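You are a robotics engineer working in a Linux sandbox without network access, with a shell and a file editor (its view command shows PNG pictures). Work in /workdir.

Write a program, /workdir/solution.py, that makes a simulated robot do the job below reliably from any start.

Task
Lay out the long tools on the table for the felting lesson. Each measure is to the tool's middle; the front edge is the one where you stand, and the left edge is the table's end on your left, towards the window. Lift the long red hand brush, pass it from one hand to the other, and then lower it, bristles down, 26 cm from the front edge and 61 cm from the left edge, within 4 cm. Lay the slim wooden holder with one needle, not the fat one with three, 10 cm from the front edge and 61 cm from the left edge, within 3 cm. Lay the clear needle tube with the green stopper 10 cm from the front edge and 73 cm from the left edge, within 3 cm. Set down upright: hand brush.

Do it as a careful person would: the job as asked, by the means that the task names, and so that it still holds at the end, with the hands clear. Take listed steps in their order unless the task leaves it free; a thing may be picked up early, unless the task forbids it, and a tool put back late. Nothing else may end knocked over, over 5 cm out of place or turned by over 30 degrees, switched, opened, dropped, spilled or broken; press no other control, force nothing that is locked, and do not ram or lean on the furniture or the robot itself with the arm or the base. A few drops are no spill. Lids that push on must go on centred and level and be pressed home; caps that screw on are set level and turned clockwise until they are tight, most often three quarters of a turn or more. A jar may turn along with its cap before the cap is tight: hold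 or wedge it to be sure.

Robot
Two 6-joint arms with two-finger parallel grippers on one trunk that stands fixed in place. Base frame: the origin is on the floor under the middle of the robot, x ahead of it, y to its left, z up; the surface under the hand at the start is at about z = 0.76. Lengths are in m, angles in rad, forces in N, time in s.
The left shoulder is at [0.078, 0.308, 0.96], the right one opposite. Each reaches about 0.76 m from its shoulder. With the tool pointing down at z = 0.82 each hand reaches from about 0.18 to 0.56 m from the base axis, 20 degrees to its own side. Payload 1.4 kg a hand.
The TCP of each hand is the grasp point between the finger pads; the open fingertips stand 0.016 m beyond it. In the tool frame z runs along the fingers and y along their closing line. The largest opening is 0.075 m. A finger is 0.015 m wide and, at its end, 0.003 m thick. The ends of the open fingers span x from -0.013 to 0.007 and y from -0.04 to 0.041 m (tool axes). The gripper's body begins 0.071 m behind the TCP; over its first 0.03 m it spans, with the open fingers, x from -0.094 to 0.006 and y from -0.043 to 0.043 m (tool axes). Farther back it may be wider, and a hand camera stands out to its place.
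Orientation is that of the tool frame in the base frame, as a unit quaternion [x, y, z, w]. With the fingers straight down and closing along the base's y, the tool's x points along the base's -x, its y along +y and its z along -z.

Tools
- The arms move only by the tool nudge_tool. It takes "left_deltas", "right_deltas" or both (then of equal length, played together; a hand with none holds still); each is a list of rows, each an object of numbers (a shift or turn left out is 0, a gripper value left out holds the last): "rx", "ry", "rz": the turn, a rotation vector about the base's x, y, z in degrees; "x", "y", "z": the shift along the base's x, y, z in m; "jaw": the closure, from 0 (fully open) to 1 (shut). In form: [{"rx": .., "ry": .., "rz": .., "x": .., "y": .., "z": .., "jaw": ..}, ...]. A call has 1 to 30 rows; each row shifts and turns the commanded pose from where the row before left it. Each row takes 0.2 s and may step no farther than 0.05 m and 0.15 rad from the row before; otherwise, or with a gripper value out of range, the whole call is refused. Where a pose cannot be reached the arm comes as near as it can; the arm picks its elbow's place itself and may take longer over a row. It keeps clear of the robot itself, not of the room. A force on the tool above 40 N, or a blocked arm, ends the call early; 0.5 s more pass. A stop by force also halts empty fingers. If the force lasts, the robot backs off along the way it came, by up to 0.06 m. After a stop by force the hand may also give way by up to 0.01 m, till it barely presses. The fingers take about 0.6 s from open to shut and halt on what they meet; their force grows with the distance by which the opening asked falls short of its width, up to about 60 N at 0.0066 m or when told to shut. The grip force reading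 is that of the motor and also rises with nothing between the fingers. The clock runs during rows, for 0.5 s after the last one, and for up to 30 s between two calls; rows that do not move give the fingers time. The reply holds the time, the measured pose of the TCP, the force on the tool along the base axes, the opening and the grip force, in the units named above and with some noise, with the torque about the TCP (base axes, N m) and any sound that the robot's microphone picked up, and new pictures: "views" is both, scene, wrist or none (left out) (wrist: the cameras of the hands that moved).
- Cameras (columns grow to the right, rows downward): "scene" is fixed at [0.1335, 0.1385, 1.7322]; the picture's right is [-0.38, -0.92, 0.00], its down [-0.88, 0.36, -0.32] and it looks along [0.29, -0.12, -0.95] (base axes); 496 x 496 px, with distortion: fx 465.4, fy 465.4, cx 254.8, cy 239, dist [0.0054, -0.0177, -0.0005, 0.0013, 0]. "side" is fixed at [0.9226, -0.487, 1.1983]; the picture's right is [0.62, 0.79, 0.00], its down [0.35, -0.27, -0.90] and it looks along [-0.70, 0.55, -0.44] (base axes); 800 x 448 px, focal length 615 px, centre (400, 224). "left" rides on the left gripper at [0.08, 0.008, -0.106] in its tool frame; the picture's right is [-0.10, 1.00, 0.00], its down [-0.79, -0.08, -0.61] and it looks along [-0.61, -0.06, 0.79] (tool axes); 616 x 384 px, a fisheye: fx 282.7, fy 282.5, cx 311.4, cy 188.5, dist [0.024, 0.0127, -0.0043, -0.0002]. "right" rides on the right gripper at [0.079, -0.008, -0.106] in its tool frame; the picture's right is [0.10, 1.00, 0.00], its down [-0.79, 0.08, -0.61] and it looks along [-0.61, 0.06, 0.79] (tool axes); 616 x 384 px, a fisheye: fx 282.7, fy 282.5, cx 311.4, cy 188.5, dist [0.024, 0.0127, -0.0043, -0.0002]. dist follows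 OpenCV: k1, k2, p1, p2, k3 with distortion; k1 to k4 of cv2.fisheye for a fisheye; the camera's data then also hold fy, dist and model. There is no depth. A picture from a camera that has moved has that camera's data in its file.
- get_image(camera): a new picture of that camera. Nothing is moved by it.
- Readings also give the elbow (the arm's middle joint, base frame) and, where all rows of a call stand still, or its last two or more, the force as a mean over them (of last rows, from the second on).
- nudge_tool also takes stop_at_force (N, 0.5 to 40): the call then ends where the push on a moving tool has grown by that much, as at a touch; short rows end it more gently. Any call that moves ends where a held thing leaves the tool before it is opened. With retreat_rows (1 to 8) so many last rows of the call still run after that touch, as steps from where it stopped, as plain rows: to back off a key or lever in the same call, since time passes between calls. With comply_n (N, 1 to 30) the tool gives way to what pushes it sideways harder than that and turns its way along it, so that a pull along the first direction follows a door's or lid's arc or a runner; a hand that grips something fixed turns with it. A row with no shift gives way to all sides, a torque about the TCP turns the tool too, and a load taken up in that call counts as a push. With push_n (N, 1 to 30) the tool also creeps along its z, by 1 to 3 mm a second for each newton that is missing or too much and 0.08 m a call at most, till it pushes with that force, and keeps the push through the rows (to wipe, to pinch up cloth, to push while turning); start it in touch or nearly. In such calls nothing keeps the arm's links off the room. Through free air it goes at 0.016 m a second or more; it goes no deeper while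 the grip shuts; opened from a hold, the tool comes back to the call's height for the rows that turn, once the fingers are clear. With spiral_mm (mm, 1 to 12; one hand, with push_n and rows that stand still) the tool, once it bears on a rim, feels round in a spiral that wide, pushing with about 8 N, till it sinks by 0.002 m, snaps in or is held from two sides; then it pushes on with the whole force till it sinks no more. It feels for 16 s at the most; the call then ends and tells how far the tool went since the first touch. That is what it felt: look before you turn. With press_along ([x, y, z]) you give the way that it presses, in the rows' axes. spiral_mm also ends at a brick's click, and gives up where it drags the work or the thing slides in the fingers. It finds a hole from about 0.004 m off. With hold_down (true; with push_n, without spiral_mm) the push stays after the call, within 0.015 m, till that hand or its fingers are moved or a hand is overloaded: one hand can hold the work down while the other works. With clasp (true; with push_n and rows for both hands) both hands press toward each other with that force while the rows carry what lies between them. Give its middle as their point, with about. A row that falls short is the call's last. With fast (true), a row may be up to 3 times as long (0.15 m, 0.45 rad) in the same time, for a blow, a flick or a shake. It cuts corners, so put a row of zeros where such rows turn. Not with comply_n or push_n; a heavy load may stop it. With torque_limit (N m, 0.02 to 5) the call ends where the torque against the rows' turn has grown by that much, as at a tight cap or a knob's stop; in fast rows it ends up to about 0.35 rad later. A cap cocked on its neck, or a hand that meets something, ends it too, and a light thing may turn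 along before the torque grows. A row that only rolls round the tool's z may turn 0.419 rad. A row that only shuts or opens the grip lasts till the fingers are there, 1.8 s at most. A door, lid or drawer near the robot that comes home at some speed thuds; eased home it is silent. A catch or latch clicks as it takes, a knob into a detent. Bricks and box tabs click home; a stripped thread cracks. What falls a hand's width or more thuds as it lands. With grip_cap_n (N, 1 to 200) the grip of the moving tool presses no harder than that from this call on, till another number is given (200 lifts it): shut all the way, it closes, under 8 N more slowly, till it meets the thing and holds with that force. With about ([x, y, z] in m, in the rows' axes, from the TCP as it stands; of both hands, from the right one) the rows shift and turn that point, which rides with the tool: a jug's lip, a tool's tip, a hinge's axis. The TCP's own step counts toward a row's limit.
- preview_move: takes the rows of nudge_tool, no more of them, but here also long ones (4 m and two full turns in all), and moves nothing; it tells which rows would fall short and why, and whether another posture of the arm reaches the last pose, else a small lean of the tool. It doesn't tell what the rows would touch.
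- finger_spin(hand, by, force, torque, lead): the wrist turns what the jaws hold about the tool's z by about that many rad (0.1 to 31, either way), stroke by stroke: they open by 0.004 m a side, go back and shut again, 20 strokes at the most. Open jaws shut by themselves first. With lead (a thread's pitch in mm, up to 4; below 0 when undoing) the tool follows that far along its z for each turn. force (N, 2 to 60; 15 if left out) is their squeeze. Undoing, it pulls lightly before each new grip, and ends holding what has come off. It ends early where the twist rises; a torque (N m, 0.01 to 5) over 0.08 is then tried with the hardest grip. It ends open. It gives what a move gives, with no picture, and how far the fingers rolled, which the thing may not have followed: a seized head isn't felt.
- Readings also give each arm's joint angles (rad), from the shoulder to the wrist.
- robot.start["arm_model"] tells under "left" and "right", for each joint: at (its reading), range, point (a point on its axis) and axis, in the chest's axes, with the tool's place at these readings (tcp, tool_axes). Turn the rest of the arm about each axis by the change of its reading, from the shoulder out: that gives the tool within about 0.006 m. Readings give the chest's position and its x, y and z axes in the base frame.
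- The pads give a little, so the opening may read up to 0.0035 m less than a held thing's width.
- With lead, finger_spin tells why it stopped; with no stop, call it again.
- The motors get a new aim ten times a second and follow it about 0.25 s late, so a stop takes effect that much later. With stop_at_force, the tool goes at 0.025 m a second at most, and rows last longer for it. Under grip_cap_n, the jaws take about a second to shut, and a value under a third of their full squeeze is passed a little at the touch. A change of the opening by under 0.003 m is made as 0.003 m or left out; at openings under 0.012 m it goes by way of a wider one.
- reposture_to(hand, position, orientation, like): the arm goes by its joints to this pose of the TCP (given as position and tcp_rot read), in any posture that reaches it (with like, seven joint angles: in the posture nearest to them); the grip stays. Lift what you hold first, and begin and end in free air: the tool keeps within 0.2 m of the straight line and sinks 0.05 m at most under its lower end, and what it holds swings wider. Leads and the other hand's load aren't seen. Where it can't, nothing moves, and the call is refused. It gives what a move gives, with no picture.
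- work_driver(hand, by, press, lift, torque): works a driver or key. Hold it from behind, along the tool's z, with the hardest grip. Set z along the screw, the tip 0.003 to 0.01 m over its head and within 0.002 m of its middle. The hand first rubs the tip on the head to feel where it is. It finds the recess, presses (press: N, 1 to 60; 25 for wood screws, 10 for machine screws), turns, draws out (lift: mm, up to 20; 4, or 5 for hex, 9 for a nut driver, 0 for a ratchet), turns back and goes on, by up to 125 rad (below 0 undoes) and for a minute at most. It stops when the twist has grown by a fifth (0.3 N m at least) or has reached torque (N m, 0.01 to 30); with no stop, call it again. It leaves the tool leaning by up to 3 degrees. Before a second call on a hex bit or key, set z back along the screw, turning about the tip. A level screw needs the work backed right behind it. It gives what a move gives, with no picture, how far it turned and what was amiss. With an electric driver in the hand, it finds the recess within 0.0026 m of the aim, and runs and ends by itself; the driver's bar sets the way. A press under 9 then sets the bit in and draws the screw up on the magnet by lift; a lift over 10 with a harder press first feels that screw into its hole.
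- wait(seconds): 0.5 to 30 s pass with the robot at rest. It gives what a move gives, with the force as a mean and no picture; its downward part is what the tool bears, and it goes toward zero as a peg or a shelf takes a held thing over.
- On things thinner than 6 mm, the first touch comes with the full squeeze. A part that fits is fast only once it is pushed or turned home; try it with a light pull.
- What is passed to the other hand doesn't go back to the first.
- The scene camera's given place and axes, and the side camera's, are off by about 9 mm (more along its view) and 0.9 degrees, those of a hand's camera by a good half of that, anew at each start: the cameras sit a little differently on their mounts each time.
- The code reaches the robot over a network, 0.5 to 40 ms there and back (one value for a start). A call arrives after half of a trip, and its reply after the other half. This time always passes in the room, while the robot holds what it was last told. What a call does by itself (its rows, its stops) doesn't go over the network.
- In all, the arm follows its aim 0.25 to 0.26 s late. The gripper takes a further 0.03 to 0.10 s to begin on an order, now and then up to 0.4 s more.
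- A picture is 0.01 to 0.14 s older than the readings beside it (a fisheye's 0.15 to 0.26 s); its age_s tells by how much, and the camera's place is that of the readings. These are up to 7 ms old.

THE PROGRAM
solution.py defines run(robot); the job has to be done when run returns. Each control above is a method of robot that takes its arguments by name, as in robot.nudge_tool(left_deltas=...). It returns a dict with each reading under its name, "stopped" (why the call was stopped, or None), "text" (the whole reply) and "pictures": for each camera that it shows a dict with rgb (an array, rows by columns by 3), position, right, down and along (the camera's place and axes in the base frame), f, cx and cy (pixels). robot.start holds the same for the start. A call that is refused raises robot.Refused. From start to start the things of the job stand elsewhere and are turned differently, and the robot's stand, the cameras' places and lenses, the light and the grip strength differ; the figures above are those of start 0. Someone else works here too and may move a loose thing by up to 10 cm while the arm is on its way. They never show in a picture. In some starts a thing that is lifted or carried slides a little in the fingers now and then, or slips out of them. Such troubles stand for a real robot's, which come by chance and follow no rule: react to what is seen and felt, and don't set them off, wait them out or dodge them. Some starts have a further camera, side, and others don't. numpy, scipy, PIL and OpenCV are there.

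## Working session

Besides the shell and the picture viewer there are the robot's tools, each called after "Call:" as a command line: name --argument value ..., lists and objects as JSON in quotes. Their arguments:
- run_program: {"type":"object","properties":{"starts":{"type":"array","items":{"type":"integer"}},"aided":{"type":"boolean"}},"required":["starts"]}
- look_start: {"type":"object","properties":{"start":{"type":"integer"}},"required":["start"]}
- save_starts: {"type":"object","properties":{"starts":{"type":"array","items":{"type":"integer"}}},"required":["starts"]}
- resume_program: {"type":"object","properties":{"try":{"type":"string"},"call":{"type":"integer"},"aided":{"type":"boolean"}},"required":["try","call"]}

Start 0 reads:
time: 0.0
left_position: [0.2891, 0.4225, 0.9504]
left_tcp_rot: [-0.002, 1.0, 0.006, -0.001]
left_wrist_force: [0.6, 0.6, 0.2]
left_moment: [0.01, 0.0, 0.03]
left_width: 0.075
left_finger_force: 0.0
left_joint angles: [-0.415, 0.106, 0.0, 1.831, 1.201, 1.583, -0.412]
left_elbow: [0.1041, 0.3187, 1.2221]
right_position: [0.3069, -0.2499, 0.9858]
right_tcp_rot: [0.001, 1.0, 0.004, 0.006]
right_wrist_force: [-0.8, -0.5, 0.3]
right_moment: [-0.02, 0.01, -0.01]
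right_width: 0.075
right_finger_force: 0.0
right_joint angles: [0.168, 0.075, 0.0, 1.723, 1.33, 1.564, 0.168]
right_elbow: [0.0991, -0.2931, 1.2229]
chest position: [0.0001, -0.0001, 0.96]
chest axes: [[1.0, 0.0, 0.0], [0.0, 1.0, 0.0], [0.0, 0.0, 1.0]]
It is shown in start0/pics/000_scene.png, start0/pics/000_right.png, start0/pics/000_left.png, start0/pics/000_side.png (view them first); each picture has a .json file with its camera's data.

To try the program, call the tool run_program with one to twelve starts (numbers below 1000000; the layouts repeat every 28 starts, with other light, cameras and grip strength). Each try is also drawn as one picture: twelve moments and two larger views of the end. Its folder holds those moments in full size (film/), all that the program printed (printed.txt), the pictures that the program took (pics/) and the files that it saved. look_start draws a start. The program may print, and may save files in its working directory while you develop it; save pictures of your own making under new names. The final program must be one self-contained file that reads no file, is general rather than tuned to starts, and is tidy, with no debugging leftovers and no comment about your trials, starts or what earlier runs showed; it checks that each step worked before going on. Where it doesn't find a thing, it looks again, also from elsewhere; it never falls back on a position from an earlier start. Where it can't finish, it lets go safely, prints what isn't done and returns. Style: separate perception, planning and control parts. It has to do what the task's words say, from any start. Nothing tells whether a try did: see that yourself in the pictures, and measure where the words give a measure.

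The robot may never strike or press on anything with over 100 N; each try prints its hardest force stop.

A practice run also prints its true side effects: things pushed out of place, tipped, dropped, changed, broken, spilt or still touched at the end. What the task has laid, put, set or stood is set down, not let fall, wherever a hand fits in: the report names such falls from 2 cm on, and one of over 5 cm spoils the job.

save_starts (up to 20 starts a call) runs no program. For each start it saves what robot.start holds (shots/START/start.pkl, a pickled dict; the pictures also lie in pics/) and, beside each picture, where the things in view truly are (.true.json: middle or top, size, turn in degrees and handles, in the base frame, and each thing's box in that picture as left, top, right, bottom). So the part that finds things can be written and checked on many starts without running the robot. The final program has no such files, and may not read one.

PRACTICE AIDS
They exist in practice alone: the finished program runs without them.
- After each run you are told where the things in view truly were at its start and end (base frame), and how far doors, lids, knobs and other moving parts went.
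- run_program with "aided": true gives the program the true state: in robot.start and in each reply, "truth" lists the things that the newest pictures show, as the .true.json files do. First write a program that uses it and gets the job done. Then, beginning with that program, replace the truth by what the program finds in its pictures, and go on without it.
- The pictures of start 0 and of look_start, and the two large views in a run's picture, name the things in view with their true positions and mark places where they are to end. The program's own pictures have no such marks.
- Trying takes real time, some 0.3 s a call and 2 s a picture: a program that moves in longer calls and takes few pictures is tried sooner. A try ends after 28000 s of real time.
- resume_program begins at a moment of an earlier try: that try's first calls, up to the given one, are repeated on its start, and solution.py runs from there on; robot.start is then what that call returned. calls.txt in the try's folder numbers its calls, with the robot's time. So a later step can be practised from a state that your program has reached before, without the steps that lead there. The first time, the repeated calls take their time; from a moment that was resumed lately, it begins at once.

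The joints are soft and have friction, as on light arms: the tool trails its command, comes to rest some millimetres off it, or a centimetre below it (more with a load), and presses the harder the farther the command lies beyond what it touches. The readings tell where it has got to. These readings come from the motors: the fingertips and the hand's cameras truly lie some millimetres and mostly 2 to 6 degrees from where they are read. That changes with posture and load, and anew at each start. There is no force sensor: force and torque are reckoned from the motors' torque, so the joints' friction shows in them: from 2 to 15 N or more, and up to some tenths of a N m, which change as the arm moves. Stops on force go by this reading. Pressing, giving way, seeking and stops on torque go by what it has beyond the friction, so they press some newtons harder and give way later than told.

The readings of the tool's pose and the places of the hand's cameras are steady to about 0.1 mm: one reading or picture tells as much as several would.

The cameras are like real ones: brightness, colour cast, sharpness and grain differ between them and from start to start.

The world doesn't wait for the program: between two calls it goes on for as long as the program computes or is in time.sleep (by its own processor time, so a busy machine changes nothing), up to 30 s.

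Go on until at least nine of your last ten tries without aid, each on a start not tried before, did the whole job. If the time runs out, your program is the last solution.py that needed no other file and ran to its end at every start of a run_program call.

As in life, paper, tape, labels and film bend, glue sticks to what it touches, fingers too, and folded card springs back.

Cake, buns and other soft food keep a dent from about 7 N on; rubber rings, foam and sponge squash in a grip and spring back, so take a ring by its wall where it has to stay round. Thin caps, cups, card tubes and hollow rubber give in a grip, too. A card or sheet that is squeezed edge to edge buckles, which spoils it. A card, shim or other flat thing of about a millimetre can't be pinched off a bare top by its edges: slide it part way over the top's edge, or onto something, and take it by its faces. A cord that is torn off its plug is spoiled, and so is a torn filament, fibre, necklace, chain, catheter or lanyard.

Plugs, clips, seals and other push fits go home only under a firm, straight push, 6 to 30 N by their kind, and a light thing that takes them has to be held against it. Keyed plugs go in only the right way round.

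```bash
cd /workdir; ls -laR . | head -50; for f in start0/pics/*.json; do echo $f; cat $f; echo; done; nproc; free -g; python3 -c "import cv2, scipy, numpy; print(cv2.__version__, scipy.__version__, numpy.__version__)"; pip list 2>/dev/null
```

```text
.:
total 16
drwxr-xr-x  4 agent agent 4096 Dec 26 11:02 .
drwxr-xr-x 22 root  root  4096 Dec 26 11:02 ..
drwxr-xr-x  2 agent agent 4096 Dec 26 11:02 pics
drwxr-xr-x  3 agent agent 4096 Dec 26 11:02 start0

./pics:
total 8
drwxr-xr-x 2 agent agent 4096 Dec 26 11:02 .
drwxr-xr-x 4 agent agent 4096 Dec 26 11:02 ..

./start0:
total 12
drwxr-xr-x 3 agent agent 4096 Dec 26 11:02 .
drwxr-xr-x 4 agent agent 4096 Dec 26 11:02 ..
drwxr-xr-x 2 agent agent 4096 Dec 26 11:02 pics

./start0/pics:
total 1708
drwxr-xr-x 2 agent agent   4096 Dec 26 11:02 .
drwxr-xr-x 3 agent agent   4096 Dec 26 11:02 ..
-rw-r--r-- 1 agent agent    274 Jan  1  1970 000_left.json
-rw-r--r-- 1 agent agent 373218 Jan  1  1970 000_left.png
-rw-r--r-- 1 agent agent    273 Jan  1  1970 000_right.json
-rw-r--r-- 1 agent agent 358624 Jan  1  1970 000_right.png
-rw-r--r-- 1 agent agent    275 Jan  1  1970 000_scene.json
-rw-r--r-- 1 agent agent 403378 Jan  1  1970 000_scene.png
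-rw-r--r-- 1 agent agent    196 Jan  1  1970 000_side.json
-rw-r--r-- 1 agent agent 577915 Jan  1  1970 000_side.png
start0/pics/000_left.json
{"position": [0.2097, 0.4285, 1.0561], "right": [0.0945, 0.9954, 0.0117], "down": [0.7885, -0.082, 0.6096], "along": [0.6078, -0.0485, -0.7927], "f": 282.7, "cx": 311.4, "cy": 188.5, "fy": 282.5, "dist": [0.024, 0.0127, -0.0043, -0.0002], "model": "fisheye", "age_s": 0.205}
start0/pics/000_right.json
{"position": [0.2263, -0.2586, 1.091], "right": [-0.0954, 0.9954, 0.0064], "down": [0.7804, 0.0708, 0.6212], "along": [0.6179, 0.0643, -0.7836], "f": 282.7, "cx": 311.4, "cy": 188.5, "fy": 282.5, "dist": [0.024, 0.0127, -0.0043, -0.0002], "model": "fisheye", "age_s": 0.21}
start0/pics/000_scene.json
{"position": [0.1335, 0.1385, 1.7322], "right": [-0.3829, -0.9238, 0.0], "down": [-0.8765, 0.3633, -0.316], "along": [0.2919, -0.121, -0.9488], "f": 465.4, "cx": 254.8, "cy": 239.0, "fy": 465.4, "dist": [0.0054, -0.0177, -0.0005, 0.0013, 0], "model": "radial", "age_s": 0.03}
start0/pics/000_side.json
{"position": [0.9226, -0.487, 1.1983], "right": [0.6187, 0.7856, 0.0], "down": [0.3485, -0.2745, -0.8962], "along": [-0.704, 0.5545, -0.4437], "f": 615.4, "cx": 400.0, "cy": 224.0, "age_s": 0.047}
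2
               total        used        free      shared  buff/cache   available
Mem:               3           0           3           0           0           3
Swap:              0           0           0
4.12.0 1.16.1 2.3.5
```

View /workdir/start0/pics/000_scene.png

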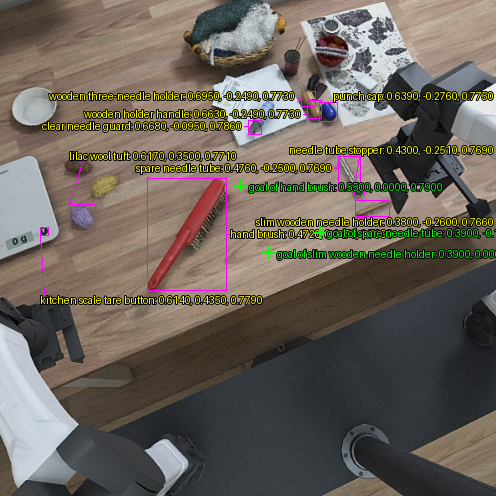

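View /workdir/start0/pics/000_right.png

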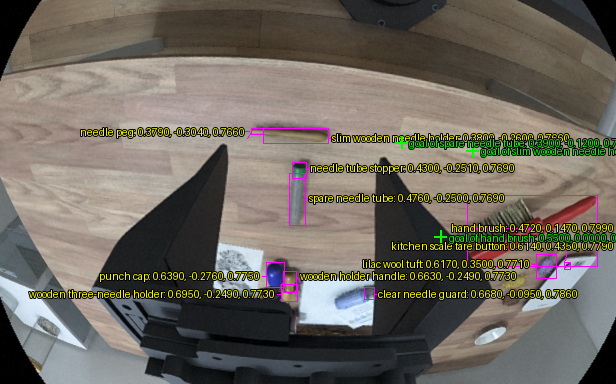

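View /workdir/start0/pics/000_left.png

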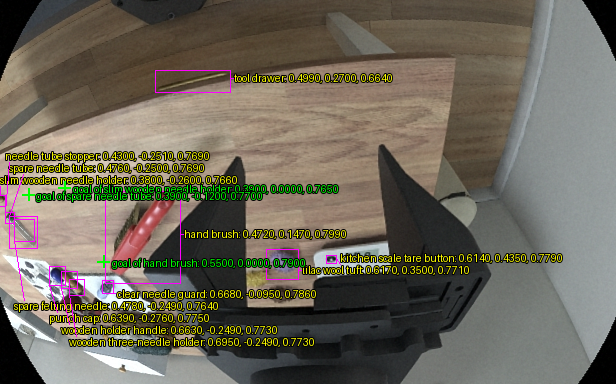

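View /workdir/start0/pics/000_side.png

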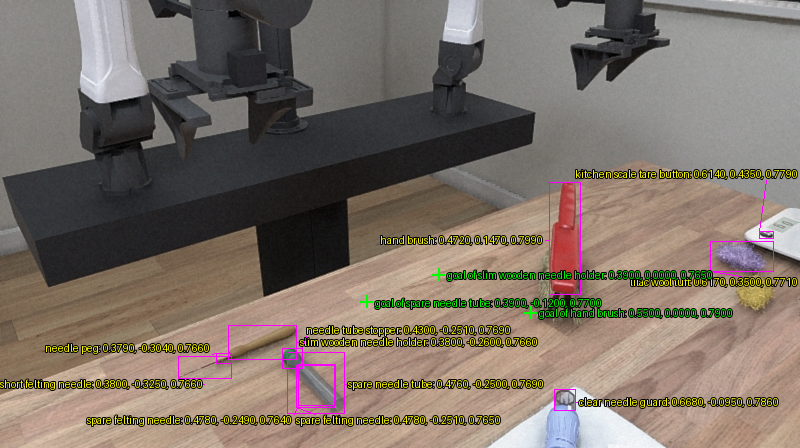

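Call:
save_starts --starts '[0,1,2,3,4,5,6,7,8,9,10,11,12,13,14,15,16,17,18,19]'

```text
shots/0: start.pkl, pics/000_scene.true.json, pics/000_right.true.json, pics/000_left.true.json, pics/000_side.true.json
shots/1: start.pkl, pics/000_scene.true.json, pics/000_right.true.json, pics/000_left.true.json, pics/000_side.true.json
shots/2: start.pkl, pics/000_scene.true.json, pics/000_right.true.json, pics/000_left.true.json, pics/000_side.true.json
shots/3: start.pkl, pics/000_scene.true.json, pics/000_right.true.json, pics/000_left.true.json, pics/000_side.true.json
shots/4: start.pkl, pics/000_scene.true.json, pics/000_right.true.json, pics/000_left.true.json, pics/000_side.true.json
shots/5: start.pkl, pics/000_scene.true.json, pics/000_right.true.json, pics/000_left.true.json, pics/000_side.true.json
shots/6: start.pkl, pics/000_scene.true.json, pics/000_right.true.json, pics/000_left.true.json, pics/000_side.true.json
shots/7: start.pkl, pics/000_scene.true.json, pics/000_right.true.json, pics/000_left.true.json, pics/000_side.true.json
shots/8: start.pkl, pics/000_scene.true.json, pics/000_right.true.json, pics/000_left.true.json, pics/000_side.true.json
shots/9: start.pkl, pics/000_scene.true.json, pics/000_right.true.json, pics/000_left.true.json, pics/000_side.true.json
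shots/10: start.pkl, pics/000_scene.true.json, pics/000_right.true.json, pics/000_left.true.json, pics/000_side.true.json
shots/11: start.pkl, pics/000_scene.true.json, pics/000_right.true.json, pics/000_left.true.json, pics/000_side.true.json
shots/12: start.pkl, pics/000_scene.true.json, pics/000_right.true.json, pics/000_left.true.json, pics/000_side.true.json
shots/13: start.pkl, pics/000_scene.true.json, pics/000_right.true.json, pics/000_left.true.json, pics/000_side.true.json
shots/14: start.pkl, pics/000_scene.true.json, pics/000_right.true.json, pics/000_left.true.json, pics/000_side.true.json
shots/15: start.pkl, pics/000_scene.true.json, pics/000_right.true.json, pics/000_left.true.json, pics/000_side.true.json
shots/16: start.pkl, pics/000_scene.true.json, pics/000_right.true.json, pics/000_left.true.json, pics/000_side.true.json
shots/17: start.pkl, pics/000_scene.true.json, pics/000_right.true.json, pics/000_left.true.json, pics/000_side.true.json
shots/18: start.pkl, pics/000_scene.true.json, pics/000_right.true.json, pics/000_left.true.json, pics/000_side.true.json
shots/19: start.pkl, pics/000_scene.true.json, pics/000_right.true.json, pics/000_left.true.json, pics/000_side.true.json
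```

```bash
cd /workdir; ls -R shots/0 shots/1; cat shots/0/pics/000_scene.true.json; echo; python3 -c "
import pickle
d=pickle.load(open('shots/0/start.pkl','rb'))
for k,v in d.items():
    if k=='pictures':
        for c,p in v.items(): print(c,{a:(b if a!='rgb' else b.shape) for a,b in p.items()})
    else: print(k,repr(v))
"
```

```text
shots/0:
pics
start.pkl

shots/0/pics:
000_left.json
000_left.png
000_left.true.json
000_right.json
000_right.png
000_right.true.json
000_scene.json
000_scene.png
000_scene.true.json
000_side.json
000_side.png
000_side.true.json

shots/1:
pics
start.pkl

shots/1/pics:
000_left.json
000_left.png
000_left.true.json
000_right.json
000_right.png
000_right.true.json
000_scene.json
000_scene.png
000_scene.true.json
000_side.json
000_side.png
000_side.true.json
{"time_s": 0.0, "things": [{"name": "hand brush", "centre": [0.472, 0.147, 0.799], "size": [0.284, 0.036, 0.078], "yaw": -52.0, "tilt": 0, "foot_top_z": [0.76, 0.838], "handles": [[0.42, 0.214, 0.823]], "box": [147, 178, 226, 290]}, {"name": "craft table", "top": [0.78, -0.15, 0.76], "size": [1.48, 0.94], "yaw": -90.0}, {"name": "slim wooden needle holder", "centre": [0.38, -0.26, 0.766], "size": [0.012, 0.011, 0.081], "yaw": 0.0, "tilt": 90, "foot_top_z": [0.76, 0.771], "box": [355, 200, 389, 216]}, {"name": "spare needle tube", "centre": [0.476, -0.25, 0.769], "size": [0.019, 0.019, 0.088], "yaw": -90.0, "tilt": 90, "foot_top_z": [0.756, 0.781], "box": [338, 156, 360, 191]}, {"name": "needle peg", "centre": [0.379, -0.304, 0.766], "size": [0.003, 0.005, 0.024], "yaw": 0.0, "tilt": 90, "foot_top_z": [0.763, 0.768]}, {"name": "short felting needle", "centre": [0.38, -0.325, 0.766], "size": [0.004, 0.001, 0.07], "yaw": 0.0, "tilt": 90, "foot_top_z": [0.765, 0.766]}, {"name": "needle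 tube stopper", "centre": [0.43, -0.251, 0.769], "size": [0.018, 0.017, 0.015], "yaw": -90.0, "tilt": 90, "foot_top_z": [0.757, 0.78], "box": [354, 187, 364, 195]}, {"name": "spare felting needle", "centre": [0.478, -0.251, 0.765], "size": [0.005, 0.002, 0.076], "yaw": -89.0, "tilt": 90, "foot_top_z": [0.762, 0.767]}, {"name": "spare felting needle", "centre": [0.478, -0.249, 0.764], "size": [0.005, 0.002, 0.076], "yaw": -90.0, "tilt": 90, "foot_top_z": [0.762, 0.766]}, {"name": "kitchen scale tare button", "centre": [0.614, 0.435, 0.779], "handles": [[0.614, 0.435, 0.781]], "moves": "slides", "axis": [0.0, 0.0, -1.0], "now": -0.0, "shut_open": [0.0, 0.002], "box": [40, 227, 48, 235]}, {"name": "lilac wool tuft", "centre": [0.617, 0.35, 0.771], "corners": [[0.642, 0.356, 0.769], [0.622, 0.367, 0.77], [0.593, 0.345, 0.773], [0.602, 0.334, 0.773]], "top_z": 0.782, "box": [69, 204, 95, 231]}, {"name": "tool drawer", "centre": [0.499, 0.27, 0.664], "handles": [[0.303, 0.27, 0.682]], "moves": "slides", "axis": [-1.0, 0.0, 0.0], "now": 0.0, "shut_open": [0.0, 0.3]}, {"name": "punch cap", "centre": [0.639, -0.276, 0.775], "size": [0.031, 0.031, 0.041], "yaw": -85.0, "tilt": 90, "foot_top_z": [0.756, 0.794], "box": [319, 102, 337, 121]}, {"name": "wooden holder handle", "centre": [0.663, -0.249, 0.773], "size": [0.021, 0.02, 0.053], "yaw": -90.0, "tilt": 90, "foot_top_z": [0.763, 0.783], "box": [307, 100, 321, 118]}, {"name": "clear needle guard", "centre": [0.668, -0.095, 0.786], "moves": "slides", "axis": [0.58, -0.81, 0.0], "now": -0.0, "shut_open": [0.0, 0.022], "box": [248, 120, 261, 134]}, {"name": "wooden three-needle holder", "centre": [0.695, -0.249, 0.773], "size": [0.027, 0.026, 0.027], "yaw": -90.0, "tilt": 90, "foot_top_z": [0.76, 0.786], "box": [301, 91, 315, 106]}]}
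stopped None
text 'time: 0.0\nleft_position: [0.2891, 0.4225, 0.9504]\nleft_tcp_rot: [-0.002, 1.0, 0.006, -0.001]\nleft_wrist_force: [0.6, 0.6, 0.2]\nleft_moment: [0.01, 0.0, 0.03]\nleft_width: 0.075\nleft_finger_force: 0.0\nleft_joint angles: [-0.415, 0.106, 0.0, 1.831, 1.201, 1.583, -0.412]\nleft_elbow: [0.1041, 0.3187, 1.2221]\nright_position: [0.3069, -0.2499, 0.9858]\nright_tcp_rot: [0.001, 1.0, 0.004, 0.006]\nright_wrist_force: [-0.8, -0.5, 0.3]\nright_moment: [-0.02, 0.01, -0.01]\nright_width: 0.075\nright_finger_force: 0.0\nright_joint angles: [0.168, 0.075, 0.0, 1.723, 1.33, 1.564, 0.168]\nright_elbow: [0.0991, -0.2931, 1.2229]\nchest position: [0.0001, -0.0001, 0.96]\nchest axes: [[1.0, 0.0, 0.0], [0.0, 1.0, 0.0], [0.0, 0.0, 1.0]]'
time 0.0
left_position [0.2891, 0.4225, 0.9504]
left_tcp_rot [-0.002, 1.0, 0.006, -0.001]
left_wrist_force [0.6, 0.6, 0.2]
left_moment [0.01, 0.0, 0.03]
left_width 0.075
left_finger_force 0.0
left_joint angles [-0.415, 0.106, 0.0, 1.831, 1.201, 1.583, -0.412]
left_elbow [0.1041, 0.3187, 1.2221]
right_position [0.3069, -0.2499, 0.9858]
right_tcp_rot [0.001, 1.0, 0.004, 0.006]
right_wrist_force [-0.8, -0.5, 0.3]
right_moment [-0.02, 0.01, -0.01]
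right_width 0.075
right_finger_force 0.0
right_joint angles [0.168, 0.075, 0.0, 1.723, 1.33, 1.564, 0.168]
right_elbow [0.0991, -0.2931, 1.2229]
chest position [0.0001, -0.0001, 0.96]
chest axes [[1.0, 0.0, 0.0], [0.0, 1.0, 0.0], [0.0, 0.0, 1.0]]
scene {'position': array([0.1335, 0.1385, 1.7322]), 'right': array([-0.3829, -0.9238,  0.    ]), 'down': array([-0.8765,  0.3633, -0.316 ]), 'along': array([ 0.2919, -0.121 , -0.9488]), 'f': 465.4, 'cx': 254.8, 'cy': 239.0, 'fy': 465.4, 'dist': array([ 0.0054, -0.0177, -0.0005,  0.0013,  0.    ]), 'model': 'radial', 'age_s': 0.03, 'rgb': (496, 496, 3)}
right {'position': array([ 0.2263, -0.2586,  1.091 ]), 'right': array([-0.0954,  0.9954,  0.0064]), 'down': array([0.7804, 0.0708, 0.6212]), 'along': array([ 0.6179,  0.0643, -0.7836]), 'f': 282.7, 'cx': 311.4, 'cy': 188.5, 'fy': 282.5, 'dist': array([ 0.024 ,  0.0127, -0.0043, -0.0002]), 'model': 'fisheye', 'age_s': 0.21, 'rgb': (384, 616, 3)}
left {'position': array([0.2097, 0.4285, 1.0561]), 'right': array([0.0945, 0.9954, 0.0117]), 'down': array([ 0.7885, -0.082 ,  0.6096]), 'along': array([ 0.6078, -0.0485, -0.7927]), 'f': 282.7, 'cx': 311.4, 'cy': 188.5, 'fy': 282.5, 'dist': array([ 0.024 ,  0.0127, -0.0043, -0.0002]), 'model': 'fisheye', 'age_s': 0.205, 'rgb': (384, 616, 3)}
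side {'position': array([ 0.9226, -0.487 ,  1.1983]), 'right': array([0.6187, 0.7856, 0.    ]), 'down': array([ 0.3485, -0.2745, -0.8962]), 'along': array([-0.704 ,  0.5545, -0.4437]), 'f': 615.4, 'cx': 400.0, 'cy': 224.0, 'age_s': 0.047, 'rgb': (448, 800, 3)}
arm_model {'left': {'at': [-0.41574, 0.10681, 0.0, 1.83033, 1.20061, 1.58301, -0.4119], 'range': [[-2.58309, 3.01942], [-1.53589, 2.05949], [0.0, 0.0], [0.03491, 3.05433], [-1.53589, 1.53589], [0.03491, 3.10669], [-2.05949, 2.05949]], 'point': [[0.06, 0.3, -0.0409], [0.0783, 0.3081, 0.0], [0.0783, 0.3081, 0.0], [0.1041, 0.3194, 0.2625], [0.333, 0.4205, 0.2308], [0.3694, 0.4366, 0.1569], [0.3332, 0.4211, 0.1215]], 'axis': [[0.0, 0.0, -1.0], [-0.4039, 0.9148, 0.0], [0.0, 0.0, 0.0], [-0.4039, 0.9148, 0.0], [-0.4039, 0.9148, 0.0], [0.9148, 0.4039, 0.0039], [0.0013, -0.0128, 0.9999]], 'slides': [False, False, False, False, False, False, False], 'tcp': [0.289, 0.4226, -0.0095], 'tool_axes': [[-1.0, -0.0039, 0.0013], [-0.0039, 0.9999, 0.0128], [-0.0013, 0.0128, -0.9999]]}, 'right': {'at': [0.1672, 0.07505, 0.0, 1.72316, 1.33046, 1.56434, 0.16842], 'range': [[-2.58309, 3.01942], [-1.53589, 2.05949], [0.0, 0.0], [0.03491, 3.05433], [-1.53589, 1.53589], [0.03491, 3.10669], [-2.05949, 2.05949]], 'point': [[0.06, -0.3, -0.0409], [0.0797, -0.2966, 0.0], [0.0797, -0.2966, 0.0], [0.0993, -0.2933, 0.2633], [0.348, -0.2514, 0.2665], [0.3878, -0.2447, 0.193], [0.3493, -0.2509, 0.1572]], 'axis': [[0.0, 0.0, 1.0], [-0.1665, 0.9861, 0.0], [0.0, 0.0, 0.0], [-0.1665, 0.9861, 0.0], [-0.1665, 0.9861, 0.0], [-0.986, -0.1664, -0.0129], [0.0116, 0.0085, -0.9999]], 'slides': [False, False, False, False, False, False, False], 'tcp': [0.3068, -0.2498, 0.0257], 'tool_axes': [[-0.9999, 0.0011, -0.0116], [0.001, 1.0, 0.0085], [0.0116, 0.0085, -0.9999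]]}}
```

Call:
save_starts --starts '[20,21,22,23,24,25,26,27,28,29,30,31,32,33,34,35,36,37,38,39]'

```text
shots/20: start.pkl, pics/000_scene.true.json, pics/000_right.true.json, pics/000_left.true.json, pics/000_side.true.json
shots/21: start.pkl, pics/000_scene.true.json, pics/000_right.true.json, pics/000_left.true.json, pics/000_side.true.json
shots/22: start.pkl, pics/000_scene.true.json, pics/000_right.true.json, pics/000_left.true.json, pics/000_side.true.json
shots/23: start.pkl, pics/000_scene.true.json, pics/000_right.true.json, pics/000_left.true.json, pics/000_side.true.json
shots/24: start.pkl, pics/000_scene.true.json, pics/000_right.true.json, pics/000_left.true.json, pics/000_side.true.json
shots/25: start.pkl, pics/000_scene.true.json, pics/000_right.true.json, pics/000_left.true.json, pics/000_side.true.json
shots/26: start.pkl, pics/000_scene.true.json, pics/000_right.true.json, pics/000_left.true.json, pics/000_side.true.json
shots/27: start.pkl, pics/000_scene.true.json, pics/000_right.true.json, pics/000_left.true.json, pics/000_side.true.json
shots/28: start.pkl, pics/000_scene.true.json, pics/000_right.true.json, pics/000_left.true.json, pics/000_side.true.json
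shots/29: start.pkl, pics/000_scene.true.json, pics/000_right.true.json, pics/000_left.true.json, pics/000_side.true.json
shots/30: start.pkl, pics/000_scene.true.json, pics/000_right.true.json, pics/000_left.true.json, pics/000_side.true.json
shots/31: start.pkl, pics/000_scene.true.json, pics/000_right.true.json, pics/000_left.true.json, pics/000_side.true.json
shots/32: start.pkl, pics/000_scene.true.json, pics/000_right.true.json, pics/000_left.true.json, pics/000_side.true.json
shots/33: start.pkl, pics/000_scene.true.json, pics/000_right.true.json, pics/000_left.true.json, pics/000_side.true.json
shots/34: start.pkl, pics/000_scene.true.json, pics/000_right.true.json, pics/000_left.true.json, pics/000_side.true.json
shots/35: start.pkl, pics/000_scene.true.json, pics/000_right.true.json, pics/000_left.true.json, pics/000_side.true.json
shots/36: start.pkl, pics/000_scene.true.json, pics/000_right.true.json, pics/000_left.true.json, pics/000_side.true.json
shots/37: start.pkl, pics/000_scene.true.json, pics/000_right.true.json, pics/000_left.true.json, pics/000_side.true.json
shots/38: start.pkl, pics/000_scene.true.json, pics/000_right.true.json, pics/000_left.true.json, pics/000_side.true.json
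shots/39: start.pkl, pics/000_scene.true.json, pics/000_right.true.json, pics/000_left.true.json, pics/000_side.true.json
```

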